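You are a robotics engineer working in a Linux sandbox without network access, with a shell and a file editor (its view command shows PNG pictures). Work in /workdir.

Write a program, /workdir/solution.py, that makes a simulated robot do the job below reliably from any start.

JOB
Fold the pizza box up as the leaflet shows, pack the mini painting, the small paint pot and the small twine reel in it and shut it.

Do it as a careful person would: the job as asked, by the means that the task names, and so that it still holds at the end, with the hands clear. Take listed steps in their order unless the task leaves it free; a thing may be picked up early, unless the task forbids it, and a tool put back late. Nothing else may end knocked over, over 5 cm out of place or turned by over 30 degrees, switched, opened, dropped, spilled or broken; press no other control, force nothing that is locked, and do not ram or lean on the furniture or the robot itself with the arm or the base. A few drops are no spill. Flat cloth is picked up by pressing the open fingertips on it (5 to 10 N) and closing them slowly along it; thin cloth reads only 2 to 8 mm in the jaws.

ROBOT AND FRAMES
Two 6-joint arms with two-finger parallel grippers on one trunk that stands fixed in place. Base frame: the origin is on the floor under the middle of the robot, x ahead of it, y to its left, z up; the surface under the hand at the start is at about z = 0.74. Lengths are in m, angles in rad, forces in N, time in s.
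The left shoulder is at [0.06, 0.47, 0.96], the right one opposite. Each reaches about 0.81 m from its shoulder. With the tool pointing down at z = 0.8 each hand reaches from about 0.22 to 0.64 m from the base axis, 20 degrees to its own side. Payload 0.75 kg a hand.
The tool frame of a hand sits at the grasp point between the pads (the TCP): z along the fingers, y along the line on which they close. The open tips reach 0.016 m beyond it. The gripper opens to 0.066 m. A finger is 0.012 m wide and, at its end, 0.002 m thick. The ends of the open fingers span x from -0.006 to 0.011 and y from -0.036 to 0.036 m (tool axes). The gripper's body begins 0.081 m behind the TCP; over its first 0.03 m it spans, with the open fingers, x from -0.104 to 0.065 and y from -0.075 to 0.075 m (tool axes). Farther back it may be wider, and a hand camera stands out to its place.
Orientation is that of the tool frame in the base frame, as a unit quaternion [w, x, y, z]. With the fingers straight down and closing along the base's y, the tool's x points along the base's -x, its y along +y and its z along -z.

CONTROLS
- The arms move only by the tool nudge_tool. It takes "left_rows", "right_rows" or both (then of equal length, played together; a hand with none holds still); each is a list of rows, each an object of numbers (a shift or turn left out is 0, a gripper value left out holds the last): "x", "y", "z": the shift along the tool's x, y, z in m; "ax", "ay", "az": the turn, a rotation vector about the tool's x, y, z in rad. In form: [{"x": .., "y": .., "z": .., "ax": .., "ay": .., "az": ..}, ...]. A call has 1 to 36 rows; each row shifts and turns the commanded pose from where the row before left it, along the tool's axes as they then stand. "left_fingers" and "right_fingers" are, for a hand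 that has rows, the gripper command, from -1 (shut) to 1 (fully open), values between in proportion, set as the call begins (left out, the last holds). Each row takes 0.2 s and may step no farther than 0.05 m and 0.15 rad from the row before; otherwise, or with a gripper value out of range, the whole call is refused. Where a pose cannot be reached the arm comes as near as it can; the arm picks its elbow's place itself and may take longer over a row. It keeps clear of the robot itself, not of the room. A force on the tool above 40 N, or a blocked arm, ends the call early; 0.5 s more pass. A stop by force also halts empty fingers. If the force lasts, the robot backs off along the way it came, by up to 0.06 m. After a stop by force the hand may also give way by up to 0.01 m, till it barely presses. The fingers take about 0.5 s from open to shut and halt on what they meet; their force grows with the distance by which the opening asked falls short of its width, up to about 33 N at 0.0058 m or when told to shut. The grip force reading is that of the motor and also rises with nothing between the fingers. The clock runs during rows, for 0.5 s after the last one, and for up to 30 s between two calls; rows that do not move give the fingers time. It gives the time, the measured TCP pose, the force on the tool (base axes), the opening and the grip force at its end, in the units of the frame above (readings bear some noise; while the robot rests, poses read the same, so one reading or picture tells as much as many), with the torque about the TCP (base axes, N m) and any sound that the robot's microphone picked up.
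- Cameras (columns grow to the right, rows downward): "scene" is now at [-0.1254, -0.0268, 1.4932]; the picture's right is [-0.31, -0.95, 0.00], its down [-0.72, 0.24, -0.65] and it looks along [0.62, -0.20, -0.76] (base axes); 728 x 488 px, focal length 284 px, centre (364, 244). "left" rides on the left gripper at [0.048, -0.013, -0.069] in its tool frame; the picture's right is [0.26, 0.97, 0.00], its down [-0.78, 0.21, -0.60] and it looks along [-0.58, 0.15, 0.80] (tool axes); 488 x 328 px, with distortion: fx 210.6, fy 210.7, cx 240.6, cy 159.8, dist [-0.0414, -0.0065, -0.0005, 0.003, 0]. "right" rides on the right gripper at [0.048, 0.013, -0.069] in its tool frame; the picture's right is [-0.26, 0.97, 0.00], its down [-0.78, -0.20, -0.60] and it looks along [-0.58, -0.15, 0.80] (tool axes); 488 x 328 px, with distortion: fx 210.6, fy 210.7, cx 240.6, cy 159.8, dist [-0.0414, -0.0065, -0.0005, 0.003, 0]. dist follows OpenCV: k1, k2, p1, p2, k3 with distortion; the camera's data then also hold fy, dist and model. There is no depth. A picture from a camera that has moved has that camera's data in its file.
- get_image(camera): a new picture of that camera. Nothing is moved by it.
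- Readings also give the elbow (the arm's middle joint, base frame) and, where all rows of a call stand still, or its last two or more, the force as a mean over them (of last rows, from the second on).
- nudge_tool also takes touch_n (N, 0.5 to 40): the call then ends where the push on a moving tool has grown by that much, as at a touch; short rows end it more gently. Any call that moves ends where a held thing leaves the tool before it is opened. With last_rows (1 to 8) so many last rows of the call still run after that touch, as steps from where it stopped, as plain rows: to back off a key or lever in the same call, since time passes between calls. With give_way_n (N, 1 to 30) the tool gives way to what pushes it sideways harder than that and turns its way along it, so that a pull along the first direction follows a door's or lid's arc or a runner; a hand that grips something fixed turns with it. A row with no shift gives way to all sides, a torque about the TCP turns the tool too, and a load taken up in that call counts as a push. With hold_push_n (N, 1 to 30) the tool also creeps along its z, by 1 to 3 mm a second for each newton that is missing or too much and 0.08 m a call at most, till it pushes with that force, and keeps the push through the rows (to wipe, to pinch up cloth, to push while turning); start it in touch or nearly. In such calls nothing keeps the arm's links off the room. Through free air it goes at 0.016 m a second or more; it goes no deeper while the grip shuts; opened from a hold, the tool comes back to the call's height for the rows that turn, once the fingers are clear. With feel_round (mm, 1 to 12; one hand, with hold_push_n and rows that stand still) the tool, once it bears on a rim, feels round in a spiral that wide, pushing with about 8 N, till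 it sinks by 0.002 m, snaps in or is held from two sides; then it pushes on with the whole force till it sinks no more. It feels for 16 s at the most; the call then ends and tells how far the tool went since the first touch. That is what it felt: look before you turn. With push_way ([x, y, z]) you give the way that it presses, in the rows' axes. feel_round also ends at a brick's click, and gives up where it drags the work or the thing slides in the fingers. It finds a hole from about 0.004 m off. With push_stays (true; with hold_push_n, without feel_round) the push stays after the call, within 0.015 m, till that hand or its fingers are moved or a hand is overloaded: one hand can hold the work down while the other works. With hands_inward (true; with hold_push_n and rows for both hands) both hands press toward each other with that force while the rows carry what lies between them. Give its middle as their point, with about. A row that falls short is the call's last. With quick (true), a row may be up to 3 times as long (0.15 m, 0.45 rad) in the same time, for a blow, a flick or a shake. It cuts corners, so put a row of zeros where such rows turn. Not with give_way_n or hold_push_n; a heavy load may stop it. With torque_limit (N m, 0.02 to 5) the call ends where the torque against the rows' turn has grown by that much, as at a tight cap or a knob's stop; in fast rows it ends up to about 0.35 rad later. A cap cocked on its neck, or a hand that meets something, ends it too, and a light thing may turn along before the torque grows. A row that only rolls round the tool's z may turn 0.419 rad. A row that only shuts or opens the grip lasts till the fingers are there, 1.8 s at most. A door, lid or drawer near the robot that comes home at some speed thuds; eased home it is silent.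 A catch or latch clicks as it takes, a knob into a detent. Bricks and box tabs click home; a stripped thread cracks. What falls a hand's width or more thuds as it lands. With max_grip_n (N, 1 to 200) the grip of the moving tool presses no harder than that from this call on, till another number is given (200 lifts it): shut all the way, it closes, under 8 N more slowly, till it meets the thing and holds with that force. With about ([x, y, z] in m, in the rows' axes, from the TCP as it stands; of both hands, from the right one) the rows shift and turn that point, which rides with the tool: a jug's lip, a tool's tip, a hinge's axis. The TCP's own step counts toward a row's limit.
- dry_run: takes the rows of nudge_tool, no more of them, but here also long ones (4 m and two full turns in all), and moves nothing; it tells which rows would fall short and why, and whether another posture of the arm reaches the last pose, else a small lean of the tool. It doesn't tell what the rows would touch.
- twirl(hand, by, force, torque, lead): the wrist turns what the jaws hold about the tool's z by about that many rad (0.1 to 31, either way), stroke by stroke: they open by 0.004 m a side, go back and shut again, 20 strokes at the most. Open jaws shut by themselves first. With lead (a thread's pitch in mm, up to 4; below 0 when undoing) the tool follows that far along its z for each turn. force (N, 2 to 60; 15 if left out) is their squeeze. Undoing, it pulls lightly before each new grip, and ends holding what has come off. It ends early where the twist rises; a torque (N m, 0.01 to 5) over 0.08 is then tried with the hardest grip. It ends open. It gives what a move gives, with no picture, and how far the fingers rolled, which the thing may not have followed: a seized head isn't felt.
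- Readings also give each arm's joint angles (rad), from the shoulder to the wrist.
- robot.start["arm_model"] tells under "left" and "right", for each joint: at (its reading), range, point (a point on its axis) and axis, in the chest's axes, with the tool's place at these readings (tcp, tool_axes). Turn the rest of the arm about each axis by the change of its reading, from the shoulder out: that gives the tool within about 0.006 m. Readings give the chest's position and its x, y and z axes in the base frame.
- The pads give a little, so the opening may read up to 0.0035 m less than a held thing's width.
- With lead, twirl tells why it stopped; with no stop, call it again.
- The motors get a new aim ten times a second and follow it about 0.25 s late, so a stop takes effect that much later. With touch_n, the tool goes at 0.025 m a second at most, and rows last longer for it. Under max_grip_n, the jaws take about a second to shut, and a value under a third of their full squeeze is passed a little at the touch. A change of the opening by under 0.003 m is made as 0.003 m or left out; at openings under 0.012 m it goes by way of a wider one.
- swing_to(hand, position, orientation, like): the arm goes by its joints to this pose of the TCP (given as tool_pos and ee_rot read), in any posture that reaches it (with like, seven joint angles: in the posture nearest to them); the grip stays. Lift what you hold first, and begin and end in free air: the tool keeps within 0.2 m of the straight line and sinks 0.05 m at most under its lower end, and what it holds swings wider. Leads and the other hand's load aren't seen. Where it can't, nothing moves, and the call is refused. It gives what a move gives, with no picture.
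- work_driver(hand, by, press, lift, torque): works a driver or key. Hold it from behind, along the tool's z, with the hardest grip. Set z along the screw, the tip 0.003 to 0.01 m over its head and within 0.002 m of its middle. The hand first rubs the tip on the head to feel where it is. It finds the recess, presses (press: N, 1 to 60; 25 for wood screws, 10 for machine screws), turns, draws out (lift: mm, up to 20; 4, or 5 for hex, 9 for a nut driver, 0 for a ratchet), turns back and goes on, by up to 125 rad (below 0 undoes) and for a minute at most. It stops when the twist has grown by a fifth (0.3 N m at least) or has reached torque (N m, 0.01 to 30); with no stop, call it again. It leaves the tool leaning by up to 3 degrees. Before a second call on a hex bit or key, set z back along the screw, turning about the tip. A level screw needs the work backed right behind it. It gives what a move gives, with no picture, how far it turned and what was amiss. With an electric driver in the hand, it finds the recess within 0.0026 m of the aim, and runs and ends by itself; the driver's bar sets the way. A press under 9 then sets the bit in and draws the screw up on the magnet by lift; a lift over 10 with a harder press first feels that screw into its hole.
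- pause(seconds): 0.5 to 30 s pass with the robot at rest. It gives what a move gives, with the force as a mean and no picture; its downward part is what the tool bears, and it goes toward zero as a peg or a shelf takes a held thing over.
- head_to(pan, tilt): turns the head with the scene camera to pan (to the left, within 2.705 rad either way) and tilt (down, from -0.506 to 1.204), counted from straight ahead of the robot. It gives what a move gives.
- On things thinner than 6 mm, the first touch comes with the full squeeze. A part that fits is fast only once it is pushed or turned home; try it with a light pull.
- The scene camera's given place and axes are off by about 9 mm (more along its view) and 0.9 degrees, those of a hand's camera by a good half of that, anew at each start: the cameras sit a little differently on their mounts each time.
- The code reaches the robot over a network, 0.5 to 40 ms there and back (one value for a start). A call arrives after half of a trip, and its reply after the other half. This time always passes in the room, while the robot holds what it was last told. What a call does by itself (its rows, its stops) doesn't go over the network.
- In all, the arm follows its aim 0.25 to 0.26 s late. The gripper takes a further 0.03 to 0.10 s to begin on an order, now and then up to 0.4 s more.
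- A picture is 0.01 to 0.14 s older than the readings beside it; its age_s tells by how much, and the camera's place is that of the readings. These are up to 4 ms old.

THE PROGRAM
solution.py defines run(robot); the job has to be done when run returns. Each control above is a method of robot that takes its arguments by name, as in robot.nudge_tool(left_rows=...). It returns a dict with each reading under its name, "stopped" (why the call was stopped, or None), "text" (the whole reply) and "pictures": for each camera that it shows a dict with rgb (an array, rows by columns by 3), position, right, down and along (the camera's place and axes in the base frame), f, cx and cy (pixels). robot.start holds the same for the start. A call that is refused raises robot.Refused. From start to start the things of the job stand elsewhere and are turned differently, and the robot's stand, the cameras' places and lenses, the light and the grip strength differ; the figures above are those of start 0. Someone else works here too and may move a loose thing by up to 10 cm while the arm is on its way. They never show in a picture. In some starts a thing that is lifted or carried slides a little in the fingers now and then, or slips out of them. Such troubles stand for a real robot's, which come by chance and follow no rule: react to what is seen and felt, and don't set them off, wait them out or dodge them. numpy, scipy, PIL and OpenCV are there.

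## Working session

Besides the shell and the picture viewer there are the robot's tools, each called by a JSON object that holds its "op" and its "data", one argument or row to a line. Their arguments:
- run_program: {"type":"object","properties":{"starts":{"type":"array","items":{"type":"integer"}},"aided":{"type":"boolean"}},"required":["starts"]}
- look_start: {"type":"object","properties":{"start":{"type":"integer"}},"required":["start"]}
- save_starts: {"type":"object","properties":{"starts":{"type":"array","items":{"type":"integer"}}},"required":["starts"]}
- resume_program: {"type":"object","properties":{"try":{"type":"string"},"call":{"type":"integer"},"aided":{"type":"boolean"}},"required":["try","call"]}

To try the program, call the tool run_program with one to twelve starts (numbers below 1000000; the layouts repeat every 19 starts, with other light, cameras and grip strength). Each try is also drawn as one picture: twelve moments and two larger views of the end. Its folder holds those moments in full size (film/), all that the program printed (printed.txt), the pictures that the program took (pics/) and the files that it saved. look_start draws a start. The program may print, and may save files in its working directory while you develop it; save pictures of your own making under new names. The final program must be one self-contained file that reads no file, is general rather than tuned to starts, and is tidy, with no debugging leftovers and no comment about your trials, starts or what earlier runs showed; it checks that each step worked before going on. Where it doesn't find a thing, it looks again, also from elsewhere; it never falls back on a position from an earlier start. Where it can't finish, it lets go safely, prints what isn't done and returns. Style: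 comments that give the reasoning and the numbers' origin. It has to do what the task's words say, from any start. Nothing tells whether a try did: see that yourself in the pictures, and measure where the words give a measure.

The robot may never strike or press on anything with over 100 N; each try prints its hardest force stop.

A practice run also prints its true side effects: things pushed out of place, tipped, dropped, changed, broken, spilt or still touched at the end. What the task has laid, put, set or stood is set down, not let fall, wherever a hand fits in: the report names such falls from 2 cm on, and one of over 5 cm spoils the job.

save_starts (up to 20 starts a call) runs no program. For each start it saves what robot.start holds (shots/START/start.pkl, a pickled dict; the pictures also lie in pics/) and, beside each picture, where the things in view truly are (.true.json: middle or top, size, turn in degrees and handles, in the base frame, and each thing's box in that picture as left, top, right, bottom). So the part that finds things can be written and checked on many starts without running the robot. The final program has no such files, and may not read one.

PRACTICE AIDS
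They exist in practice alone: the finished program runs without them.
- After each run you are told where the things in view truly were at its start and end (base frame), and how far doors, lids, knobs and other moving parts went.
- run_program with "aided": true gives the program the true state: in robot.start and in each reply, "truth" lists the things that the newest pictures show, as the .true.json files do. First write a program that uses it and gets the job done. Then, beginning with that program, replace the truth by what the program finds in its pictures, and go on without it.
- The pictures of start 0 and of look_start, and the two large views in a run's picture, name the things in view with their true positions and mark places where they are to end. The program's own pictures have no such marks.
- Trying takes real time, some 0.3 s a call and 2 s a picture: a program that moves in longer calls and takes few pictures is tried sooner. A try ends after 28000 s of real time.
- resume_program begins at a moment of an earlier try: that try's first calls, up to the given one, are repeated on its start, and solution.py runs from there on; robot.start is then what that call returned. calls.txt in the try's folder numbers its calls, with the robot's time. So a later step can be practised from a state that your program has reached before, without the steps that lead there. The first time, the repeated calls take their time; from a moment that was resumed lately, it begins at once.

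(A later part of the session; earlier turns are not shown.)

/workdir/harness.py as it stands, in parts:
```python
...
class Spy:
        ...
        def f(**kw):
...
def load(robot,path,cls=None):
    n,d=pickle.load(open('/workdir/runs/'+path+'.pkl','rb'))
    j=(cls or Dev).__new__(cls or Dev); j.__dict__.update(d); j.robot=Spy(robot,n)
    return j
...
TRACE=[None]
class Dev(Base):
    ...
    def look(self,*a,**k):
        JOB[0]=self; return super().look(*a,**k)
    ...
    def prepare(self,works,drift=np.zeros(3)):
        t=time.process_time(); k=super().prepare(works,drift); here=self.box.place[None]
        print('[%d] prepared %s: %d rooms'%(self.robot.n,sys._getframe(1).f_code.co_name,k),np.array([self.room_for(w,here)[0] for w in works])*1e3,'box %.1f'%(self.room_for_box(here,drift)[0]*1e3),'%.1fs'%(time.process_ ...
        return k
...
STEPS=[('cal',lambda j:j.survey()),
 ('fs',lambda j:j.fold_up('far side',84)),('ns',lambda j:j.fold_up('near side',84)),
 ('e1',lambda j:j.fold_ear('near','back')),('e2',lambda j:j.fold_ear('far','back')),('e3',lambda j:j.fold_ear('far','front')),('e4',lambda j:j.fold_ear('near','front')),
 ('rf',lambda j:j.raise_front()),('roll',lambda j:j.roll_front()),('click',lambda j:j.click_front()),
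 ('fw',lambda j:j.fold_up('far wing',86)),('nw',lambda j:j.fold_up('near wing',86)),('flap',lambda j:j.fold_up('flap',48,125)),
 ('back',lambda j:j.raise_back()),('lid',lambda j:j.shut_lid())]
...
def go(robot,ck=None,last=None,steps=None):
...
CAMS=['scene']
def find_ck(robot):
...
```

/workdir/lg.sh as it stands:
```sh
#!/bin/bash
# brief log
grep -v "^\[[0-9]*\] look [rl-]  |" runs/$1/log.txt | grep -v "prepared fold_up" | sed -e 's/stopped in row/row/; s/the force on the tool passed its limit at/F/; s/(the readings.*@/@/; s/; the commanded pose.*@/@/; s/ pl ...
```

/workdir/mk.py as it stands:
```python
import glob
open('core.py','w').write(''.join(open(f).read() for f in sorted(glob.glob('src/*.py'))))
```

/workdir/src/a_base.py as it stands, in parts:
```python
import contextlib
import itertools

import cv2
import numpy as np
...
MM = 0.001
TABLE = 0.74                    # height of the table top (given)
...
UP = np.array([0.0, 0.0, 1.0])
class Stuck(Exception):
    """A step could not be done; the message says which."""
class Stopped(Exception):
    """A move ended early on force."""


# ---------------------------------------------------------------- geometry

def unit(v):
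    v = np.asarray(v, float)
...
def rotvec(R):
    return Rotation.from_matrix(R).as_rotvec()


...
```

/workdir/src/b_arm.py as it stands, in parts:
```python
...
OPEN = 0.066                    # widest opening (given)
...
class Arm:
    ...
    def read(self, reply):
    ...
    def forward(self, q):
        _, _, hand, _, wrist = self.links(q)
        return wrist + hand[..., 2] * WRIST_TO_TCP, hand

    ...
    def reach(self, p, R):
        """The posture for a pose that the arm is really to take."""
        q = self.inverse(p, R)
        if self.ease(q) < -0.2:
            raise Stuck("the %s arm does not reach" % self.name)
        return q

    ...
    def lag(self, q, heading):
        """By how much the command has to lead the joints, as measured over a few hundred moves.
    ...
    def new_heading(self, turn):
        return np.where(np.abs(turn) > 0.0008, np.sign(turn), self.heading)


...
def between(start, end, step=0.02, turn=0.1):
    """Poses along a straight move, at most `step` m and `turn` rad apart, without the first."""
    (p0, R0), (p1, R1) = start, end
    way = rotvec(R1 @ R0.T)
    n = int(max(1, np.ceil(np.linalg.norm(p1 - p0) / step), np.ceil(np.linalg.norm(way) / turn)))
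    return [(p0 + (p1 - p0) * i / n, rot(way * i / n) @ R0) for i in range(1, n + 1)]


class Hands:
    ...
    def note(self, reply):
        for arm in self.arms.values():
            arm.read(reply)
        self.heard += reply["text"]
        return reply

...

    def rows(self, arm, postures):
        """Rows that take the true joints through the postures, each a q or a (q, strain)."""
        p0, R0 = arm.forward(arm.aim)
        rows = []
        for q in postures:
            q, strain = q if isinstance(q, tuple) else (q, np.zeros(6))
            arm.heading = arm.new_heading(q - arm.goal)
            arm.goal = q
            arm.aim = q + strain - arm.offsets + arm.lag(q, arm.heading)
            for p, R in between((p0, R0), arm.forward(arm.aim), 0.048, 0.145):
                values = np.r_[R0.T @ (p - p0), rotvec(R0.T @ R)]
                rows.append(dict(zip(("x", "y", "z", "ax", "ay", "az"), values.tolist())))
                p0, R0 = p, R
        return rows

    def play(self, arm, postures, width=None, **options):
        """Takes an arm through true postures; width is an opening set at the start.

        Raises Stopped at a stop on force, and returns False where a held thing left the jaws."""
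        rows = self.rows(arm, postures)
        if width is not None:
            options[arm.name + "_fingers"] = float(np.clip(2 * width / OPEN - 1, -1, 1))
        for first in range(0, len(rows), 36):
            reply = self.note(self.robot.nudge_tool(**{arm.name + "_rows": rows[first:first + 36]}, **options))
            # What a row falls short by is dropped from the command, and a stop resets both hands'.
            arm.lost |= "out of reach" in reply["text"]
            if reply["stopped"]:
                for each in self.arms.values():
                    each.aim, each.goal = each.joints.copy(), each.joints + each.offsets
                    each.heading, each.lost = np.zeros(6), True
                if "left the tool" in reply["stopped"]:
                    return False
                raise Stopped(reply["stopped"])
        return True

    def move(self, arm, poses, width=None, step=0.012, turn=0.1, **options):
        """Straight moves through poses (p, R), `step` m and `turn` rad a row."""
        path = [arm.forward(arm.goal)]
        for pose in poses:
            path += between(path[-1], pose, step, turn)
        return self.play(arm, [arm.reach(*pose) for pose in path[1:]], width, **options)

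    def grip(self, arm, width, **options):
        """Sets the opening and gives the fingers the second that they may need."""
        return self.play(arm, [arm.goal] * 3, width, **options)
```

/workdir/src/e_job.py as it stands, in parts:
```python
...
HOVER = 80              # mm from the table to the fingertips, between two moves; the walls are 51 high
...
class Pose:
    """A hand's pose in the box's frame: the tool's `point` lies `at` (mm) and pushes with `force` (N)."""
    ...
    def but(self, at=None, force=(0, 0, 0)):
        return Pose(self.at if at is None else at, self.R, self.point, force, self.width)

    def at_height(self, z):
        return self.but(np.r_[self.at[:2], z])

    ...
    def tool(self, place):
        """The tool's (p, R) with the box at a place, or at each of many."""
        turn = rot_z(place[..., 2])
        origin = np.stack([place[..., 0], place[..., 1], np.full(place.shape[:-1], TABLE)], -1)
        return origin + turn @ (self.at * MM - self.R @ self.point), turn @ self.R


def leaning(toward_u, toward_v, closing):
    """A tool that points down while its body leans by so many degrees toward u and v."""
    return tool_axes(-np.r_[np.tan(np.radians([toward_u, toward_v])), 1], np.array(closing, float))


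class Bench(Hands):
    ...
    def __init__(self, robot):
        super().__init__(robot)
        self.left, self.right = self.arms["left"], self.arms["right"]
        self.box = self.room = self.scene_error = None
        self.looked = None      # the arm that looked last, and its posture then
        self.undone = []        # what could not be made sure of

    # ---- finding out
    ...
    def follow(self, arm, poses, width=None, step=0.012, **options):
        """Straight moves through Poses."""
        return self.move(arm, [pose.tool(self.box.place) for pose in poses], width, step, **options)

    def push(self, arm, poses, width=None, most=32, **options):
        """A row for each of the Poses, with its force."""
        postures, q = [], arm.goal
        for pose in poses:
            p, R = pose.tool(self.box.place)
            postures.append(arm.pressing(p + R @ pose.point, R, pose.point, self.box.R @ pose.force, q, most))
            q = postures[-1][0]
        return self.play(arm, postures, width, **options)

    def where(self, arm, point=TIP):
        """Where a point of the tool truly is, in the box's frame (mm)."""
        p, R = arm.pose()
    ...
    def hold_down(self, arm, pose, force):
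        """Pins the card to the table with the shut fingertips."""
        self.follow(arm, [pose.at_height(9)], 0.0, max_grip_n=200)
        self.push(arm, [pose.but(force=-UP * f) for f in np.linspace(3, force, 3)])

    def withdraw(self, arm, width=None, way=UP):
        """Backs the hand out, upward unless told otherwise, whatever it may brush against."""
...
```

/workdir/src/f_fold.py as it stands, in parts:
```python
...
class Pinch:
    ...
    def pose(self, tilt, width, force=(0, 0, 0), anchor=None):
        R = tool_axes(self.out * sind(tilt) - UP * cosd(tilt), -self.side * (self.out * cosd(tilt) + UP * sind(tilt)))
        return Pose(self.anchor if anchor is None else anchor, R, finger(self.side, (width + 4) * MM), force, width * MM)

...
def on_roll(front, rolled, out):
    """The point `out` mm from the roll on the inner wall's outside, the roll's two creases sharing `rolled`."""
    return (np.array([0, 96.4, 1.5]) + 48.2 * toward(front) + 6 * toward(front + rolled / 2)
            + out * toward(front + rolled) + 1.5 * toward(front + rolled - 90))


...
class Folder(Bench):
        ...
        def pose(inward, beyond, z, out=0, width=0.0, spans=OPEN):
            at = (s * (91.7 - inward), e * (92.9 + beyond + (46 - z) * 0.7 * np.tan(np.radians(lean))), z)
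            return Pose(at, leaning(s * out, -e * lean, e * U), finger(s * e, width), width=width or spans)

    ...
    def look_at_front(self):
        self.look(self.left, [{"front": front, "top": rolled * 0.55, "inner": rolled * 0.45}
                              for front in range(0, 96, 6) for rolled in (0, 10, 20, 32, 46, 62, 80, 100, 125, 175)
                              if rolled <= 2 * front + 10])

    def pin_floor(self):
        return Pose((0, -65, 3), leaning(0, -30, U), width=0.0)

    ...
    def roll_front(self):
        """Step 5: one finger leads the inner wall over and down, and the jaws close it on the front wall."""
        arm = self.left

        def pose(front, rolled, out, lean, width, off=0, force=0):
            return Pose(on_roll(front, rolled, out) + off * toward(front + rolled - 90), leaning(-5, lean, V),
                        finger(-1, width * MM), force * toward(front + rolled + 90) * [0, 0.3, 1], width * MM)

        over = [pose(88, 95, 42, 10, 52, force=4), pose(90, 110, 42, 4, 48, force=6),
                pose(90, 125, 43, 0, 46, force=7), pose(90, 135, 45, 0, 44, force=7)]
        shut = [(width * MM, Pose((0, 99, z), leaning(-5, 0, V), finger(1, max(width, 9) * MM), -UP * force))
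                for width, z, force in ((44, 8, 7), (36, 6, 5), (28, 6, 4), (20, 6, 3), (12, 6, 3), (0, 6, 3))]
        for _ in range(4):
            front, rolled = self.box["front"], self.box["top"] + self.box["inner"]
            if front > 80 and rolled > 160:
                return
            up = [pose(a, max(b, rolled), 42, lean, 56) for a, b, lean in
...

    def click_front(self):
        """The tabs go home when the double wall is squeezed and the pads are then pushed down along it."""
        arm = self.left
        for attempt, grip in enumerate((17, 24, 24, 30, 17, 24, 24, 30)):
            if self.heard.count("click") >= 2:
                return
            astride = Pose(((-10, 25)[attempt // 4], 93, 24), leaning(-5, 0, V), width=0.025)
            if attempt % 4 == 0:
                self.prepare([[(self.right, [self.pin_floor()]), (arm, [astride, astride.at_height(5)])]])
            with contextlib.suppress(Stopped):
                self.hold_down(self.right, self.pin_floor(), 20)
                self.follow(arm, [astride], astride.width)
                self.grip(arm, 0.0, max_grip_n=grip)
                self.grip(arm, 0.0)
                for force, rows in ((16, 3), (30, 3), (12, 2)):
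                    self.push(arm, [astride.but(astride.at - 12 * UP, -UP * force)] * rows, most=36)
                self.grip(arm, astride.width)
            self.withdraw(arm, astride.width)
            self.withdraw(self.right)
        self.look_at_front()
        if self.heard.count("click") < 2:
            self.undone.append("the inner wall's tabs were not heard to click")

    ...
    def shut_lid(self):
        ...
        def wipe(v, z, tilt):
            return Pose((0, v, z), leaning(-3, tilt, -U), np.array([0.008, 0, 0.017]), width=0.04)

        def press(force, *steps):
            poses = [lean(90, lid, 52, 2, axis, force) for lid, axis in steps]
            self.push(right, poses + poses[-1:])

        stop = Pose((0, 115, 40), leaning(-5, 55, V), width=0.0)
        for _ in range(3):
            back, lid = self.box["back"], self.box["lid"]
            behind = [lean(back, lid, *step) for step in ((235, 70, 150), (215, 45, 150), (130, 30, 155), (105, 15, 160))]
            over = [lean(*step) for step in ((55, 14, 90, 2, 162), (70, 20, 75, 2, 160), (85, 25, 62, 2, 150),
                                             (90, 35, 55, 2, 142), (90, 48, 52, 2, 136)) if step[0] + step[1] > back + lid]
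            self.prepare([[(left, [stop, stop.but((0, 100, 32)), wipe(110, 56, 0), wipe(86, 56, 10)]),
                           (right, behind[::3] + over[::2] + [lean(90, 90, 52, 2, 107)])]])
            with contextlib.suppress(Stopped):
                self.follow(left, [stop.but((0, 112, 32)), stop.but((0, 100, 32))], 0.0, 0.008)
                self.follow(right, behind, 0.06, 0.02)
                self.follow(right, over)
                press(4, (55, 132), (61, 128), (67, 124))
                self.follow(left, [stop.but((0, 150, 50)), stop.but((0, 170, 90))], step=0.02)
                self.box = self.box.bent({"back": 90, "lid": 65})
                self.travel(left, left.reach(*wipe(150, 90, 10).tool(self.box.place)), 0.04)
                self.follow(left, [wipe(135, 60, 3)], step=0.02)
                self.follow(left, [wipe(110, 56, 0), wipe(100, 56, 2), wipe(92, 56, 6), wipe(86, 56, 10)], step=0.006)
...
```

```bash
cd /workdir && python3 - <<'E'
s=open('src/a_base.py').read()
s=s.replace('''    """A move ended early on force."""
''','''    """A move ended early on force."""


class Slipped(Stopped):
    """A move ended early because something left the jaws; the argument is the rest of the move."""
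''')
open('src/a_base.py','w').write(s)
s=open('src/b_arm.py').read()
a=s.index('    def rows(self, arm, postures):'); b=s.index('    def move(self, arm, poses')
s=s[:a]+'''    def rows(self, arm, postures):
        """Rows that take the true joints through the postures, each a q or a (q, strain); and whose each row is."""
        p0, R0 = arm.forward(arm.aim)
        rows, owners = [], []
        for k, q in enumerate(postures):
            q, strain = q if isinstance(q, tuple) else (q, np.zeros(6))
            arm.heading = arm.new_heading(q - arm.goal)
            arm.goal = q
            arm.aim = q + strain - arm.offsets + arm.lag(q, arm.heading)
            for p, R in between((p0, R0), arm.forward(arm.aim), 0.048, 0.145):
                values = np.r_[R0.T @ (p - p0), rotvec(R0.T @ R)]
                rows.append(dict(zip(("x", "y", "z", "ax", "ay", "az"), values.tolist())))
                owners.append(k)
                p0, R0 = p, R
        return rows, owners

    def play(self, arm, postures, width=None, **options):
        """Takes an arm through true postures; width is an opening set at the start."""
        rows, owners = self.rows(arm, postures)
        if width is not None:
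            options[arm.name + "_fingers"] = float(np.clip(2 * width / OPEN - 1, -1, 1))
        for first in range(0, len(rows), 36):
            reply = self.note(self.robot.nudge_tool(**{arm.name + "_rows": rows[first:first + 36]}, **options))
            # What a row falls short by is dropped from the command, and a stop resets both hands'.
            arm.lost |= "out of reach" in reply["text"]
            if reply["stopped"]:
                for each in self.arms.values():
                    each.aim, each.goal = each.joints.copy(), each.joints + each.offsets
                    each.heading, each.lost = np.zeros(6), True
                if "left the tool" not in reply["stopped"]:
                    raise Stopped(reply["stopped"])
                row = re.search(r"in row (\\d+)", reply["stopped"])
                raise Slipped(postures[owners[min(first + int(row[1]), len(rows)) - 1 if row else -1]:])

'''+s[b:]
s=s.replace("        return self.play(arm, [arm.reach(*pose) for pose in path[1:]], width, **options)","        self.play(arm, [arm.reach(*pose) for pose in path[1:]], width, **options)")
s=s.replace("        return self.play(arm, [arm.goal] * 3, width, **options)","        self.play(arm, [arm.goal] * 3, width, **options)")
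open('src/b_arm.py','w').write(s)
s=open('src/a_base.py').read()
s=s.replace('import itertools\n','import itertools\nimport re\n')
open('src/a_base.py','w').write(s)
s=open('src/e_job.py').read()
s=s.replace('''        self.looked = None
        return super().play(arm, postures, width, **options)
''','''        """Card that springs out from between the jaws ends a call, and the other hand's push: both are taken up again."""
        self.looked = None
        for _ in range(4):
            try:
                return super().play(arm, postures, width, **options)
            except Slipped as slip:
                if self.carrying:
                    raise
                postures = slip.args[0]
                if self.pinned and self.pinned[0] is not arm:
                    super().play(*self.pinned)
        raise Stopped("the card keeps springing out of the jaws")
''')
s=s.replace('''        self.undone = []        # what could not be made sure of
''','''        self.pinned = None      # the arm that holds the box down, and the posture in which it does
        self.carrying = False
        self.undone = []        # what could not be made sure of
''')
s=s.replace('''        return self.move(arm, [pose.tool(self.box.place) for pose in poses], width, step, **options)

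    def push(self, arm, poses, width=None, most=32, **options):
        """A row for each of the Poses, with its force."""
''','''        self.move(arm, [pose.tool(self.box.place) for pose in poses], width, step, **options)

    def push(self, arm, poses, width=None, most=32, **options):
        """A row for each of the Poses, with its force. Returns the postures."""
''')
s=s.replace('''        return self.play(arm, postures, width, **options)

    def where''','''        self.play(arm, postures, width, **options)
        return postures

    def where''')
s=s.replace('''        self.push(arm, [pose.but(force=-UP * f) for f in np.linspace(3, force, 3)])
''','''        self.pinned = arm, self.push(arm, [pose.but(force=-UP * f) for f in np.linspace(3, force, 3)])
''')
s=s.replace('''        for _ in range(3):
            p, R = arm.forward(arm.goal)
            rise = max(0.01, TABLE + (HOVER + 15) * MM - p[2]) / way[2]
            try:
                if self.move(arm, [(p + way * 0.003, R), (p + way * rise, R)], width, max_grip_n=200):
                    return
            except Stopped:
                pass
''','''        if self.pinned and self.pinned[0] is arm:
            self.pinned = None
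        for _ in range(3):
            p, R = arm.forward(arm.goal)
            rise = max(0.01, TABLE + (HOVER + 15) * MM - p[2]) / way[2]
            with contextlib.suppress(Stopped):
                return self.move(arm, [(p + way * 0.003, R), (p + way * rise, R)], width, max_grip_n=200)
            width = OPEN        # it may have caught hold of something
''')
open('src/e_job.py','w').write(s)
s=open('src/f_fold.py').read()
a=s.index('        over = [pose(88, 95, 42, 10, 52, force=4)'); b=s.index('    def click_front')
s=s[:a]+'''        # The inner finger must never give ground: below 125 degrees the wall's edge would jam on its pad.
        over = [pose(90, rolled, 42, lean, width, force=force) for rolled, lean, width, force in
                ((95, 10, 52, 4), (110, 4, 48, 6), (124, 0, 46, 7), (136, 0, 40, 6), (148, 0, 32, 5), (160, 0, 23, 5),
                 (171, 0, 15, 4))]
        astride = Pose((0, 93.5, 7), leaning(-5, 0, V), force=-3 * UP)
        for _ in range(5):
            front, rolled = self.box["front"], self.box["top"] + self.box["inner"]
            if front > 80 and rolled > 160:
                return
            up = [pose(a, max(b, rolled), 42, lean, 56) for a, b, lean in
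                  ((55, 22, 40), (72, 28, 35), (86, 35, 30), (86, 60, 22), (87, 80, 16)) if a > front]
            start = pose(front, rolled + 5, 42, 40 if up else 10, 56, off=15)
            self.prepare([[(self.right, [self.pin_floor()]),
                           (arm, [start.at_height(start.at[2] + 30), start, over[0], over[2], astride])]])
            with contextlib.suppress(Stopped):
                self.hold_down(self.right, self.pin_floor(), 20)
                self.follow(arm, [start] + up, 0.056, 0.008)
                for each in over:
                    if each.at[2] < on_roll(90, rolled, 42)[2]:
                        self.push(arm, [each, each], each.width, max_grip_n=200)
                self.push(arm, [astride] * 3, 0.0)
            self.let_go_of_front()
            self.look_at_front()
        raise Stuck("the inner wall does not stay rolled over")

    def let_go_of_front(self):
        if self.left.width < 0.016:
            self.withdraw(self.left, 0.03)
        else:       # the inner wall will spring back: make room for it
            with contextlib.suppress(Stopped):
                self.follow(self.left, [Pose((0, 76, max(20, self.where(self.left)[2])), leaning(-5, 0, V))], OPEN)
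            self.withdraw(self.left, OPEN)
        self.withdraw(self.right)

'''+s[b:]
open('src/f_fold.py','w').write(s)
s=open('harness.py').read()
s=s.replace("j.__dict__.update(d);","j.__dict__.update(pinned=None,carrying=False); j.__dict__.update(d);")
open('harness.py','w').write(s)
E
python3 mk.py
cat > solution.py <<'E'
import sys; sys.path.insert(0,'/workdir')
from harness import *
import harness
def limited(name,n,f):
    def g(j):
        k=[0]; look=j.look
        def l(arm=None,guesses=()):
            look(arm,guesses); k[0]+=bool(guesses)
            if k[0]>=n: raise Stuck('enough')
        j.look=l
        try: f(j)
        finally: del j.look
    return g
def run(robot):
    ck=find_ck(robot).split('ck_')[1]
    def on(arm,*names): TRACE[0]=lambda a,c: a.name==arm and any(n in c for n in names) and not any(n in c for n in('prepare','approach','travel','leave','withdraw'))
    S=dict(STEPS)
    if ck=='rf': on('left','roll_front','click_front'); steps=[('roll',S['roll']),('click',S['click'])]
    if ck=='e3': on('right','fold_ear'); CAMS[:]=['hand']; steps=[('e4',limited('e4',1,S['e4']))]
    if ck=='e4': on('left','raise_front'); CAMS[:]=['hand']; steps=[('rf',limited('rf',2,S['rf']))]
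    go(robot,steps=[(ck,None)]+steps)
E
```

```text
(no output)
```

{"op": "resume_program", "data": {
  "try": "076_start13",
  "call": 520,
  "aided": true
}}

```text
start 13: the program ran to its end; ended at 957 s after 188 calls; force stops 0; side effects: none; picture: runs/078_start13/film.png
truly, at the start (base frame, m): pizza box middle [0.385, -0.135, 0.741], turned 176.0 degrees; mini painting middle [0.361, 0.185, 0.752], turned 99.0 degrees; pizza box inside top [0.385, -0.137, 0.743], turned 176.0 degrees; small paint pot middle [0.45, 0.2, 0.754], turned 99.0 degrees; small twine reel middle [0.527, 0.213, 0.754], turned 99.0 degrees; pizza box right side middle [0.27, -0.127, 0.741], turned to 0.0 degrees (shut 90.0, open 0.0); pizza box front wall middle [0.393, -0.014, 0.741], turned to -0.0 degrees (shut 90.0, open 0.0); pizza box right front ear middle [0.278, -0.005, 0.741], turned to -0.0 degrees (shut 90.0, open 0.0); pizza box right back ear middle [0.262, -0.247, 0.741], turned to 0.0 degrees (shut 90.0, open 0.0); pizza box back wall middle [0.377, -0.255, 0.741], turned to -0.0 degrees (shut 90.0, open 0.0); kit tray middle [0.44, 0.198, 0.745], turned 99.0 degrees; pizza box wall top middle [0.395, 0.013, 0.741], turned to -0.0 degrees (shut 90.0, open 0.0); pizza box left side middle [0.501, -0.143, 0.741], turned to 0.0 degrees (shut 90.0, open 0.0); pizza box inner wall middle [0.397, 0.04, 0.741], turned to 0.0 degrees (shut 90.0, open 0.0); pizza box left front ear middle [0.509, -0.02, 0.741], turned to -0.0 degrees (shut 90.0, open 0.0); pizza box left back ear middle [0.493, -0.262, 0.741], turned to 0.0 degrees (shut 90.0, open 0.0)
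truly, at the end (base frame, m): pizza box middle [0.325, -0.134, 0.741], turned 172.0 degrees; mini painting middle [0.361, 0.185, 0.752], turned 99.0 degrees; pizza box inside top [0.325, -0.136, 0.743], turned 172.0 degrees; small paint pot middle [0.45, 0.2, 0.754], turned 99.0 degrees; pizza box inner wall middle [0.341, -0.026, 0.797], turned to 70.8 degrees (shut 90.0, open 0.0); pizza box wall top middle [0.344, -0.007, 0.782], turned to 27.1 degrees (shut 90.0, open 0.0); pizza box left back ear middle [0.378, -0.234, 0.767], turned to 93.0 degrees (shut 90.0, open 0.0); pizza box front wall middle [0.341, -0.023, 0.76], turned to 49.9 degrees (shut 90.0, open 0.0); pizza box right back ear middle [0.248, -0.217, 0.766], turned to 91.6 degrees (shut 90.0, open 0.0); pizza box left front ear middle [0.402, -0.05, 0.767], turned to 88.7 degrees (shut 90.0, open 0.0); pizza box right front ear middle [0.276, -0.033, 0.766], turned to 89.1 degrees (shut 90.0, open 0.0); pizza box back wall middle [0.308, -0.254, 0.742], turned to 0.0 degrees (shut 90.0, open 0.0); pizza box left side middle [0.418, -0.147, 0.766], turned to 86.4 degrees (shut 90.0, open 0.0); pizza box right side middle [0.234, -0.121, 0.766], turned to 88.5 degrees (shut 90.0, open 0.0); pizza box lid middle [0.292, -0.368, 0.742], turned to -0.0 degrees (shut 90.0, open 0.0); pizza box left lid wing middle [0.396, -0.386, 0.742], turned to 0.1 degrees (shut 90.0, open 0.0)
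truly, parts that move: pizza box right side turns from 90 (shut) to 0 (open) degrees: 0 at the start, 0 to 91.6 on the way, 88.5 at the end; pizza box front wall turns from 90 (shut) to 0 (open) degrees: -0 at the start, -0 to 91.3 on the way, 49.9 at the end; pizza box right front ear turns from 90 (shut) to 0 (open) degrees: -0 at the start, -0 to 104.1 on the way, 89.1 at the end; pizza box right back ear turns from 90 (shut) to 0 (open) degrees: 0 at the start, 0 to 91.7 on the way, 91.6 at the end; pizza box back wall turns from 90 (shut) to 0 (open) degrees: -0 at the start, -0.4 to 0.8 on the way, 0 at the end; pizza box wall top turns from 90 (shut) to 0 (open) degrees: -0 at the start, -0 to 97.5 on the way, 27.1 at the end; pizza box left side turns from 90 (shut) to 0 (open) degrees: 0 at the start, 0 to 91.7 on the way, 86.4 at the end; pizza box inner wall turns from 90 (shut) to 0 (open) degrees: 0 at the start, 0 to 121.5 on the way, 70.8 at the end
FAILED in roll Stuck('the inner wall does not stay rolled over') 
[708] end fS=86 nS=88 fFE=89 nFE=89 fBE=93 nBE=92 F=50 T=27 I=71 [ 325. -134.   -8.]
```

{"op": "resume_program", "data": {
  "try": "076_start3",
  "call": 413,
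  "aided": true
}}

```text
start 3: the program ran to its end; ended at 653 s after 44 calls; force stops 4, the hardest at 45 N; side effects: none; picture: runs/079_start3/film.png
truly, at the start (base frame, m): pizza box middle [0.418, -0.153, 0.741], turned -171.0 degrees; mini painting middle [0.332, 0.159, 0.752], turned 97.0 degrees; pizza box inside top [0.418, -0.154, 0.743], turned -171.0 degrees; small paint pot middle [0.421, 0.169, 0.754], turned 97.0 degrees; small twine reel middle [0.499, 0.178, 0.754], turned 97.0 degrees; pizza box right front ear middle [0.285, -0.05, 0.741], turned to -0.0 degrees (shut 90.0, open 0.0); pizza box right side middle [0.304, -0.171, 0.741], turned to 0.0 degrees (shut 90.0, open 0.0); pizza box front wall middle [0.399, -0.033, 0.741], turned to -0.0 degrees (shut 90.0, open 0.0); pizza box wall top middle [0.395, -0.006, 0.741], turned to -0.0 degrees (shut 90.0, open 0.0); pizza box inner wall middle [0.391, 0.02, 0.741], turned to 0.0 degrees (shut 90.0, open 0.0); pizza box left front ear middle [0.513, -0.014, 0.741], turned to -0.0 degrees (shut 90.0, open 0.0); pizza box left side middle [0.532, -0.135, 0.741], turned to 0.0 degrees (shut 90.0, open 0.0); pizza box right back ear middle [0.322, -0.289, 0.741], turned to 0.0 degrees (shut 90.0, open 0.0); pizza box back wall middle [0.437, -0.272, 0.741], turned to -0.0 degrees (shut 90.0, open 0.0); pizza box left back ear middle [0.551, -0.254, 0.741], turned to 0.0 degrees (shut 90.0, open 0.0); kit tray middle [0.411, 0.168, 0.745], turned 97.0 degrees
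truly, at the end (base frame, m): pizza box middle [0.475, -0.122, 0.742], turned 177.0 degrees; mini painting middle [0.332, 0.159, 0.752], turned 97.0 degrees; pizza box inside top [0.475, -0.124, 0.743], turned 177.0 degrees; small paint pot middle [0.421, 0.169, 0.754], turned 97.0 degrees; small twine reel middle [0.499, 0.178, 0.754], turned 97.0 degrees; pizza box right front ear middle [0.386, 0.005, 0.765], turned to 2.8 degrees (shut 90.0, open 0.0); pizza box inner wall middle [0.483, 0.053, 0.742], turned to 0.1 degrees (shut 90.0, open 0.0); pizza box wall top middle [0.482, 0.026, 0.742], turned to -0.0 degrees (shut 90.0, open 0.0); pizza box front wall middle [0.481, -0.001, 0.742], turned to -0.1 degrees (shut 90.0, open 0.0); pizza box left front ear middle [0.543, -0.031, 0.767], turned to 88.2 degrees (shut 90.0, open 0.0); pizza box right side middle [0.379, -0.118, 0.765], turned to 78.8 degrees (shut 90.0, open 0.0); kit tray middle [0.411, 0.168, 0.745], turned 97.0 degrees; pizza box right back ear middle [0.402, -0.211, 0.77], turned to 92.4 degrees (shut 90.0, open 0.0); pizza box left side middle [0.568, -0.126, 0.766], turned to 86.4 degrees (shut 90.0, open 0.0); pizza box back wall middle [0.47, -0.243, 0.741], turned to 0.0 degrees (shut 90.0, open 0.0); pizza box left back ear middle [0.537, -0.218, 0.767], turned to 90.4 degrees (shut 90.0, open 0.0)
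truly, parts that move: pizza box right front ear turns from 90 (shut) to 0 (open) degrees: -0 at the start, -24.4 to 13.1 on the way, 2.8 at the end; pizza box right side turns from 90 (shut) to 0 (open) degrees: 0 at the start, 0 to 145.5 on the way, 78.8 at the end; pizza box front wall turns from 90 (shut) to 0 (open) degrees: -0 at the start, -1.9 to 0.5 on the way, -0.1 at the end; pizza box wall top turns from 90 (shut) to 0 (open) degrees: -0 at the start, -0.1 to 0.5 on the way, -0 at the end; pizza box inner wall turns from 90 (shut) to 0 (open) degrees: 0 at the start, 0 to 1 on the way, 0.1 at the end; pizza box left front ear turns from 90 (shut) to 0 (open) degrees: -0 at the start, -29.9 to 167.9 on the way, 88.2 at the end; pizza box left side turns from 90 (shut) to 0 (open) degrees: 0 at the start, 0 to 149 on the way, 86.4 at the end; pizza box right back ear turns from 90 (shut) to 0 (open) degrees: 0 at the start, -24.4 to 172 on the way, 92.4 at the end
FAILED in e4 Stuck('enough') 
[457] end fS=86 nS=79 fFE=88 nFE=3 fBE=90 nBE=92 [ 475. -122.   -3.]
```

{"op": "resume_program", "data": {
  "try": "076_start13",
  "call": 436,
  "aided": true
}}

```text
start 13: the program ran to its end; ended at 713 s after 57 calls; force stops 4, the hardest at 48 N; side effects: none; picture: runs/080_start13/film.png
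truly, at the start (base frame, m): pizza box middle [0.385, -0.135, 0.741], turned 176.0 degrees; mini painting middle [0.361, 0.185, 0.752], turned 99.0 degrees; pizza box inside top [0.385, -0.137, 0.743], turned 176.0 degrees; small paint pot middle [0.45, 0.2, 0.754], turned 99.0 degrees; small twine reel middle [0.527, 0.213, 0.754], turned 99.0 degrees; pizza box right side middle [0.27, -0.127, 0.741], turned to 0.0 degrees (shut 90.0, open 0.0); pizza box front wall middle [0.393, -0.014, 0.741], turned to -0.0 degrees (shut 90.0, open 0.0); pizza box right front ear middle [0.278, -0.005, 0.741], turned to -0.0 degrees (shut 90.0, open 0.0); pizza box right back ear middle [0.262, -0.247, 0.741], turned to 0.0 degrees (shut 90.0, open 0.0); pizza box back wall middle [0.377, -0.255, 0.741], turned to -0.0 degrees (shut 90.0, open 0.0); kit tray middle [0.44, 0.198, 0.745], turned 99.0 degrees; pizza box wall top middle [0.395, 0.013, 0.741], turned to -0.0 degrees (shut 90.0, open 0.0); pizza box left side middle [0.501, -0.143, 0.741], turned to 0.0 degrees (shut 90.0, open 0.0); pizza box inner wall middle [0.397, 0.04, 0.741], turned to 0.0 degrees (shut 90.0, open 0.0); pizza box left front ear middle [0.509, -0.02, 0.741], turned to -0.0 degrees (shut 90.0, open 0.0); pizza box left back ear middle [0.493, -0.262, 0.741], turned to 0.0 degrees (shut 90.0, open 0.0)
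truly, at the end (base frame, m): pizza box middle [0.424, -0.148, 0.741], turned 173.0 degrees; mini painting middle [0.361, 0.185, 0.752], turned 99.0 degrees; pizza box inside top [0.424, -0.15, 0.743], turned 173.0 degrees; small paint pot middle [0.45, 0.2, 0.754], turned 99.0 degrees; small twine reel middle [0.527, 0.213, 0.754], turned 99.0 degrees; pizza box left back ear middle [0.479, -0.247, 0.767], turned to 93.2 degrees (shut 90.0, open 0.0); pizza box right back ear middle [0.345, -0.232, 0.77], turned to 91.7 degrees (shut 90.0, open 0.0); pizza box inner wall middle [0.443, 0.005, 0.794], turned to 1.4 degrees (shut 90.0, open 0.0); pizza box back wall middle [0.41, -0.268, 0.742], turned to 0.2 degrees (shut 90.0, open 0.0); pizza box wall top middle [0.441, -0.013, 0.774], turned to 7.5 degrees (shut 90.0, open 0.0); pizza box left side middle [0.517, -0.159, 0.766], turned to 86.2 degrees (shut 90.0, open 0.0); pizza box right side middle [0.329, -0.137, 0.765], turned to 79.7 degrees (shut 90.0, open 0.0); pizza box front wall middle [0.438, -0.034, 0.757], turned to 38.9 degrees (shut 90.0, open 0.0); pizza box right front ear middle [0.369, -0.049, 0.77], turned to 92.2 degrees (shut 90.0, open 0.0); pizza box left front ear middle [0.499, -0.065, 0.767], turned to 93.6 degrees (shut 90.0, open 0.0); pizza box lid middle [0.396, -0.383, 0.742], turned to -0.3 degrees (shut 90.0, open 0.0)
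truly, parts that move: pizza box right side turns from 90 (shut) to 0 (open) degrees: 0 at the start, 0 to 155 on the way, 79.7 at the end; pizza box front wall turns from 90 (shut) to 0 (open) degrees: -0 at the start, -2 to 83 on the way, 38.9 at the end; pizza box right front ear turns from 90 (shut) to 0 (open) degrees: -0 at the start, -56.3 to 167.5 on the way, 92.2 at the end; pizza box right back ear turns from 90 (shut) to 0 (open) degrees: 0 at the start, -56.2 to 172 on the way, 91.7 at the end; pizza box back wall turns from 90 (shut) to 0 (open) degrees: -0 at the start, -0.4 to 0.4 on the way, 0.2 at the end; pizza box wall top turns from 90 (shut) to 0 (open) degrees: -0 at the start, -0.1 to 21.5 on the way, 7.5 at the end; pizza box left side turns from 90 (shut) to 0 (open) degrees: 0 at the start, 0 to 148.6 on the way, 86.2 at the end; pizza box inner wall turns from 90 (shut) to 0 (open) degrees: 0 at the start, -1.6 to 12.5 on the way, 1.4 at the end
FAILED in rf Stuck('enough') 
[493] end fS=86 nS=80 fFE=94 nFE=92 fBE=93 nBE=92 F=39 T=8 I=1 [ 424. -148.   -7.]
```

```bash
cd /workdir; for d in $(ls runs | tail -3); do echo $d; stat -c %y runs/$d/log.txt; ./lg.sh $d 170; done
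```

```text
078_start13
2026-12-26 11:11:12.766745983 +0000
from 076_start13/ck_rf
[520] shift clamp [91.6 0. 28. ] from [ 424. -147. -6.] to [ 328. -124. -8.]
[531] look - I=6(+4) | at [ 327. -124. -8.] share 0.94
[534] look r F=35(-4) I=6(+5) | at [ 327. -124. -8.] share 0.93
[538] look l nS=72(-4) | at [ 327. -124. -8.] share 0.88
[539] prepared roll_front: 0 rooms [11.3] box 30.6
 [542] roll_front:1600 l [ 3. 111. 51.] [ 1. 57. 66.] miss [1. 2. 1.] w56 F [-5. 10. 4.] g0 | nS=81 fFE=109 nFE=103 F=91 T=55 I=14 box [-2. -3. -0.] z0
 [544] roll_front:1603 l [ 3. 105. 44.] [ 2. 54. 53.] miss [2. 4. 2.] w51 F [-6. 10. 7.] g0 | nS=86 fFE=106 T=71 I=16 box [-2. -3. -0.] z0
 [546] roll_front:1603 l [ 2. 101. 42.] [ 2. 54. 45.] miss [2. 2. 5.] w47 F [-6. 10. 10.] g0 | fS=89 nS=89 T=76 I=22 box [-2. -3. -0.] z0
 [548] roll_front:1603 l [ 2. 106. 33.] [ 2. 58. 33.] miss [2. 4. 3.] w48 F [-6. 8. 8.] g0 | fS=92 nS=92 fFE=99 nFE=98 T=86 I=32 box [-2. -3. -0.] z0
 [550] roll_front:1603 l [ 0. 105. 20.] [ 0. 65. 20.] miss [ 0. 5. -3.] w40 F [ 3. -3. 5.] g0 | fFE=91 nFE=91 F=88 T=97 I=43 box [-2. -3. -0.] z0
 [552] roll_front:1603 l [ -1. 102. 18.] [-0. 70. 18.] miss [-0. 3. 1.] w32 F [-5. 6. 5.] g1 | I=49 box [-2. -3. -0.] z0
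 [554] roll_front:1603 l [-0. 99. 15.] [ 0. 77. 15.] miss [0. 2. 3.] w22 F [ 6. -9. -5.] g8 | I=61 box [-2. -3. -0.] z0
 [556] roll_front:1603 l [-0. 99. 15.] [ 0. 80. 15.] miss [ 0. -0. 6.] w19 F [-3. 2. 0.] g19 | T=86 I=77 box [-2. -3. -0.] z0
 [558] roll_front:1604 l [ 0. 98. 15.] [ 0. 83. 16.] miss [ 0. -3. 9.] w16 F [ 3. -5. 7.] g28 | T=78 I=90 box [-2. -3. -0.] z0
[563] look l nS=75(-14)!! fFE=93(+4) F=48 T=56(+3) I=39(-5) | at [ 328. -125. -8.] share 0.89
[566] look r nS=85(-3) fFE=93(+4) I=38(-5) | at [ 327. -124. -8.] share 0.94
[570] look l fFE=93(+4) | at [ 328. -124. -8.] share 0.96
[571] prepared roll_front: 0 rooms [11.3] box 33.6
 [574] roll_front:1600 l [ 1. 110. 35.] [ 0. 57. 50.] miss [ 0. 4. -3.] w56 F [-7. 8. 0.] g1 | F=73 box [-2. -2. -0.] z0
 [576] roll_front:1603 l [ 1. 109. 32.] [ 0. 60. 34.] miss [ 1. 9. -6.] w49 F [-2. 6. 4.] g5 | F=76 T=50 I=66 box [-2. -2. -0.] z0
 [578] roll_front:1603 l [ 1. 108. 29.] [ 1. 61. 28.] miss [ 1. 6. -2.] w47 F [-6. 9. 6.] g7 | fS=88 I=73 box [-2. -2. -0.] z0
 [580] roll_front:1603 l [ 1. 105. 21.] [ 1. 63. 21.] miss [ 1. 3. -2.] w42 F [-1. 1. 4.] g8 | F=80 T=37 I=93 box [-2. -2. -0.] z0
 [582] roll_front:1603 l [ 1. 102. 17.] [ 1. 65. 17.] miss [1. 1. 1.] w37 F [-0. -1. 3.] g30 | F=83 T=21 I=112 box [-2. -2. -0.] z0
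 [584] roll_front:1603 l [ 1. 102. 17.] [ 1. 66. 17.] miss [ 1. -2. 5.] w36 F [ 8. -12. 0.] g28 | T=18 I=116 box [-2. -2. -0.] z0
 [586] roll_front:1603 l [ 1. 102. 16.] [ 1. 66. 16.] miss [ 1. -6. 7.] w36 F [ 10. -18. 0.] g27 | box [-2. -1. -0.] z0
 [588] roll_front:1604 l [ 0. 102. 14.] [ 0. 68. 14.] miss [ 0. -9. 7.] w34 F [ 12. -18. 1.] g28 | T=15 I=122 box [-2. -1. -0.] z0
 [590] let_go_of_front:1614 l [ 0. 112. 18.] [ 0. 46. 18.] miss [ 0. 3. -2.] w66 F [-7. 12. 1.] g1 | fS=86 F=73 T=34 I=67 box [-2. -1. -0.] z0
[595] look l F=45(-5) T=55(+19)!! I=48(-18)!! | at [ 327. -123. -8.] share 0.95
[598] look r F=46(-4) T=55(+19)!! I=48(-19)!! | at [ 327. -123. -8.] share 0.93
[602] look l T=55(+19)!! I=48(-18)!! | at [ 327. -123. -8.] share 0.93
[603] prepared roll_front: 0 rooms [11.4] box 33.4
 [606] roll_front:1600 l [ 1. 110. 29.] [-0. 56. 44.] miss [-0. 3. -3.] w56 F [-6. 9. 1.] g0 | F=71 T=39 box [-3. -2. -0.] z0
 [608] STOPPED row 3 (left hand): the held thing left the tool@ roll_front:1603
 [610] roll_front:1603 l [ 4. 106. 35.] [ 4. 58. 38.] miss [ 4. 7. -2.] w48 F [ 3. -4. -1.] g3 | F=77 T=34 I=63 box [-2. -4. -0.] z0
 [612] STOPPED row 2 (left hand): the held thing left the tool@ roll_front:1603
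 [614] roll_front:1603 l [ 6. 109. 32.] [ 6. 66. 31.] miss [6. 9. 1.] w43 F [-3. 5. 10.] g22 | F=68 T=17 I=95 box [-0. -9. -0.] z0
 [616] roll_front:1603 l [ 6. 108. 32.] [ 6. 65. 32.] miss [6. 6. 9.] w44 F [ 3. -3. 12.] g20 | box [-0. -9. -0.] z0
 [618] roll_front:1603 l [ 6. 108. 32.] [ 6. 65. 32.] miss [ 6. 3. 15.] w43 F [-4. 6. 13.] g32 | T=15 I=96 box [-0. -9. -0.] z0
 [620] roll_front:1603 l [ 6. 108. 32.] [ 6. 65. 33.] miss [ 6. 0. 21.] w43 F [ 4. -6. 5.] g32 | T=13 box [-0. -9. -0.] z0
 [622] roll_front:1603 l [ 6. 108. 32.] [ 6. 65. 33.] miss [ 6. -3. 23.] w43 F [ 1. -3. 10.] g32 | box [-0. -9. -0.] z0
 [624] roll_front:1604 l [ 6. 110. 31.] [ 6. 67. 32.] miss [ 6. -5. 24.] w43 F [-4. 6. 10.] g32 | F=66 T=15 box [-0. -9. -0.] z0
 [626] let_go_of_front:1614 l [ 4. 108. 41.] [ 4. 42. 43.] miss [ 4. -0. 11.] w66 F [-8. 13. 1.] g0 | F=70 T=31 I=66 box [-0. -9. -0.] z0
[631] look l F=45(-5) T=50(+18)!! I=52(-14)!! | at [ 329. -131. -8.] share 0.94
[635] look r F=46(-4) T=49(+17)!! I=51(-15)!! | at [ 329. -131. -8.] share 0.93
[640] look l T=48(+16)!! I=52(-14)!! | at [ 329. -131. -8.] share 0.93
[641] prepared roll_front: 0 rooms [9.1] box 34.5
 [644] roll_front:1600 l [ 3. 110. 30.] [ 2. 56. 45.] miss [ 2. 3. -3.] w56 F [-7. 10. 0.] g0 | F=71 T=42 box [-2. -3. 0.] z0
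 [646] STOPPED row 3 (left hand): the held thing left the tool@ roll_front:1603
 [648] roll_front:1603 l [ 3. 106. 34.] [ 3. 58. 37.] miss [ 3. 6. -3.] w48 F [ 9. -11. -8.] g4 | F=80 T=39 I=76 box [-2. -2. 0.] z1
 [650] STOPPED row 2 (left hand): the held thing left the tool@ roll_front:1603
 [652] roll_front:1603 l [ 3. 107. 30.] [ 4. 61. 29.] miss [ 4. 6. -1.] w46 F [-8. 12. 4.] g2 | I=86 box [-1. -2. 0.] z0
 [654] STOPPED row 2 (left hand): the held thing left the tool@ roll_front:1603
 [656] roll_front:1603 l [ 4. 103. 22.] [ 4. 66. 22.] miss [ 4. 4. -1.] w38 F [ 12. -18. -6.] g24 | F=83 T=17 I=115 box [-1. -2. 0.] z0
 [658] roll_front:1603 l [ 4. 103. 22.] [ 4. 66. 22.] miss [4. 1. 5.] w37 F [ 12. -18. 0.] g31 | T=13 I=119 box [-1. -2. 0.] z0
 [660] roll_front:1603 l [ 4. 103. 21.] [ 4. 66. 22.] miss [ 4. -2. 10.] w37 F [ 13. -18. 0.] g31 | box [-1. -2. 0.] z0
 [662] roll_front:1603 l [ 4. 103. 21.] [ 4. 66. 22.] miss [ 4. -5. 13.] w37 F [ 11. -17. -0.] g31 | box [-1. -2. 0.] z0
 [664] roll_front:1604 l [ 4. 103. 20.] [ 4. 66. 22.] miss [ 3. -9. 14.] w37 F [ 7. -10. 0.] g30 | box [-1. -2. 0.] z0
 [666] let_go_of_front:1614 l [ 4. 109. 31.] [ 4. 43. 32.] miss [ 4. -0. 11.] w66 F [-9. 14. 0.] g0 | fS=86 F=78 T=29 I=69 box [-1. -2. 0.] z0
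[671] look l nS=84(-4) F=45(-5) T=47(+17)!! I=57(-12)!! | at [ 329. -131. -8.] share 0.93
[675] look r F=45(-5) T=47(+16)!! I=56(-13)!! | at [ 329. -131. -8.] share 0.90
[680] look l T=45(+14)!! I=56(-13)!! | at [ 329. -131. -8.] share 0.93
[681] prepared roll_front: 0 rooms [9.1] box 34.7
 [684] roll_front:1600 l [ 2. 111. 28.] [ 1. 57. 43.] miss [ 1. 4. -4.] w56 F [-6. 9. 1.] g0 | F=69 T=40 box [-2. -2. -0.] z0
 [686] roll_front:1603 l [ 2. 108. 29.] [ 2. 61. 32.] miss [ 2. 9. -8.] w47 F [-7. 12. 1.] g3 | fS=88 F=76 I=82 box [-2. -2. -0.] z0
 [688] STOPPED row 2 (left hand): the held thing left the tool@ roll_front:1603
 [690] roll_front:1603 l [ 2. 107. 30.] [ 2. 61. 29.] miss [ 2. 5. -1.] w47 F [-8. 13. 0.] g3 | F=78 T=41 box [-2. -2. -0.] z1
 [692] roll_front:1603 l [ 2. 104. 23.] [ 3. 63. 23.] miss [2. 3. 1.] w41 F [ 9. -14. 0.] g29 | F=81 T=23 I=106 box [-1. -3. -0.] z0
 [694] roll_front:1603 l [ 2. 102. 23.] [ 3. 64. 23.] miss [ 2. -0. 6.] w38 F [ 9. -13. -8.] g32 | F=82 T=9 I=120 box [-1. -3. -0.] z1
 [696] roll_front:1603 l [ 3. 102. 22.] [ 3. 64. 23.] miss [ 3. -3. 11.] w38 F [ 9. -16. -1.] g31 | box [-1. -3. -0.] z0
 [698] roll_front:1603 l [ 3. 102. 22.] [ 3. 64. 23.] miss [ 2. -7. 14.] w38 F [ 11. -18. -2.] g31 | box [-1. -3. -0.] z0
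 [700] roll_front:1604 l [ 3. 102. 22.] [ 3. 64. 23.] miss [ 2. -10. 15.] w38 F [ 11. -18. -0.] g31 | box [-1. -3. -0.] z0
 [702] let_go_of_front:1614 l [ 6. 108. 32.] [ 6. 42. 33.] miss [ 6. -1. 10.] w66 F [-10. 14. 0.] g0 | fS=86 F=77 T=26 I=71 box [-2. -3. -0.] z0
[707] look l nS=84(-4) F=45(-5) T=47(+20)!! I=55(-16)!! | at [ 329. -132. -8.] share 0.94
FAILED in roll Stuck('the inner wall does not stay rolled over') 
[708] end fS=86 nS=88 fFE=89 nFE=89 fBE=93 nBE=92 F=50 T=27 I=71 [ 325. -134. -8.]
079_start3
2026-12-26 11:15:33.826756994 +0000
from 076_start3/ck_e3
[413] shift clamp [91.6 0. 28. ] from [ 349. -181. -17.] to [ 456. -124. -8.]
[424] look - fS=88 | at [ 455. -124. -8.] share 0.98
[432] prepared fold_ear: 0 rooms [20.1 5.9] box 19.2
 [435] fold_ear:1524 r [-38. 143. 23.] [-103. 146. 13.] miss [ 0. -0. 1.] w66 F [-4. -8. 1.] g0 | nFE=-8 box [5. 4. 1.] z1
 [437] fold_ear:1524 r [-45. 114. 19.] [-86. 113. 19.] miss [-18. 10. -1.] w41 F [ 3. 11. -5.] g2 | nS=92 nFE=13 F=-2 box [13. 3. 4.] z1
 [439] fold_ear:1524 r [-57. 108. 19.] [-83. 107. 19.] miss [-7. 4. -1.] w26 F [ 5. 11. -4.] g1 | box [19. 4. 5.] z1
 [441] fold_ear:1524 r [-80. 120. 20.] [-92. 120. 20.] miss [ 0. -1. -0.] w12 F [ 5. 8. -3.] g0 | nS=86 nFE=3 box [20. 4. 5.] z1
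 [443] fold_ear:1524 r [-68. 119. 18.] [-125. 119. 18.] miss [-0. -1. -2.] w56 F [ 5. 10. -5.] g0 | box [20. 4. 5.] z1
 [445] fold_ear:1524 r [-63. 68. 18.] [-119. 68. 18.] miss [ 1. -1. -2.] w56 F [ 5. 9. -5.] g0 | box [20. 4. 5.] z1
 [447] fold_ear:1525 r [-83. 66. 18.] [-97. 66. 18.] miss [ 2. -4. -2.] w14 F [ 2. 3. -4.] g0 | nS=79 box [20. 4. 5.] z1
 [449] fold_ear:1526 r [-62. 67. 18.] [-118. 67. 19.] miss [ 2. -3. -2.] w55 F [ 4. 6. -3.] g0 | box [20. 4. 5.] z1
 [451] fold_ear:1527 r [-65. 120. 20.] [-121. 120. 20.] miss [ 1. -1. 0.] w55 F [-4. -8. 1.] g0 | box [20. 4. 5.] z1
[456] look r nFE=3 | at [ 469. -125. -3.] share 0.97
FAILED in e4 Stuck('enough') 
[457] end fS=86 nS=79 fFE=88 nFE=3 fBE=90 nBE=92 [ 475. -122. -3.]
080_start13
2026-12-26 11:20:13.030768770 +0000
from 076_start13/ck_e4
[444] prepared raise_front: 0 rooms [18.1] box 18.2
 [447] raise_front:1562 l [ -3. 207. 4.] [ -6. 144. 20.] miss [-3. -1. -0.] w66 F [ 0. -1. 3.] g0 | box [-2. -3. -0.] z0
 [449] raise_front:1563 l [ 1. 197. 2.] [ -3. 133. 19.] miss [ 0. -2. 2.] w66 F [-8. 23. 1.] g0 | box [-2. -3. -0.] z0
 [451] raise_front:1564 l [-40. 137. 52.] [-49. 75. 70.] miss [-43. -46. -0.] w66 F [ 0. 1. -4.] g0 | T=2 I=-2 box [-2. -3. -0.] z0
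 [453] raise_front:1565 l [ -1. 213. 10.] [ -4. 149. 27.] miss [-1. 1. 0.] w66 F [ 1. -1. 3.] g0 | box [-2. -3. -0.] z0
 [455] raise_front:1568 l [ -0. 197. 2.] [ -5. 139. 33.] miss [0. 5. 0.] w66 F [-8. 7. 4.] g0 | box [-2. -3. -0.] z0
 [457] raise_front:1569 l [-2. 88. 93.] [ -8. 31. 125.] miss [-2. 1. -1.] w66 F [-10. 9. 0.] g0 | T=5 I=1 box [-2. -3. -0.] z0
 [459] raise_front:1570 l [ 1. 186. 109.] [ -4. 129. 141.] miss [ 1. 1. -1.] w66 F [ 0. -1. -4.] g0 | box [-2. -3. -0.] z0
[464] look l F=-2 T=5 I=2 | at [ 426. -144. -7.] share 0.95
[472] prepared raise_front: 0 rooms [18.] box 16.9
 [475] raise_front:1562 l [ -3. 207. 3.] [ -7. 143. 20.] miss [-4. -2. -1.] w66 F [ 1. -1. 2.] g0 | box [-2. -3. -0.] z0
 [477] raise_front:1563 l [ -4. 195. 1.] [ -7. 131. 17.] miss [-4. -4. 0.] w66 F [-6. 20. 2.] g0 | box [-1. -4. -0.] z0
 [479] raise_front:1564 l [-19. 158. 50.] [-26. 94. 67.] miss [-21. -26. -3.] w66 F [ 4. 2. -4.] g0 | F=29 T=22 I=12 box [-1. -4. -0.] z0
 [481] raise_front:1565 l [ -1. 213. 9.] [ -4. 149. 26.] miss [-1. 1. -1.] w66 F [ 1. -1. 2.] g0 | F=9 T=7 I=1 box [-1. -4. -0.] z0
 [483] raise_front:1568 l [ -2. 192. 2.] [ -8. 135. 34.] miss [-2. -0. 0.] w66 F [-6. 5. 2.] g0 | box [-1. -4. -0.] z0
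 [485] raise_front:1569 l [ 2. 92. 92.] [ -3. 34. 123.] miss [ 2. 5. -2.] w66 F [-10. 11. 0.] g0 | F=83 T=15 I=7 box [-0. -4. -0.] z0
 [487] raise_front:1570 l [ 0. 186. 109.] [ -6. 129. 141.] miss [-0. 1. -1.] w66 F [ 3. -2. -5.] g0 | F=39 T=8 I=1 box [-0. -4. -0.] z0
[492] look l F=37 T=6 I=6(+4) | at [ 427. -146. -7.] share 0.92
FAILED in rf Stuck('enough') 
[493] end fS=86 nS=80 fFE=94 nFE=92 fBE=93 nBE=92 F=39 T=8 I=1 [ 424. -148. -7.]
```

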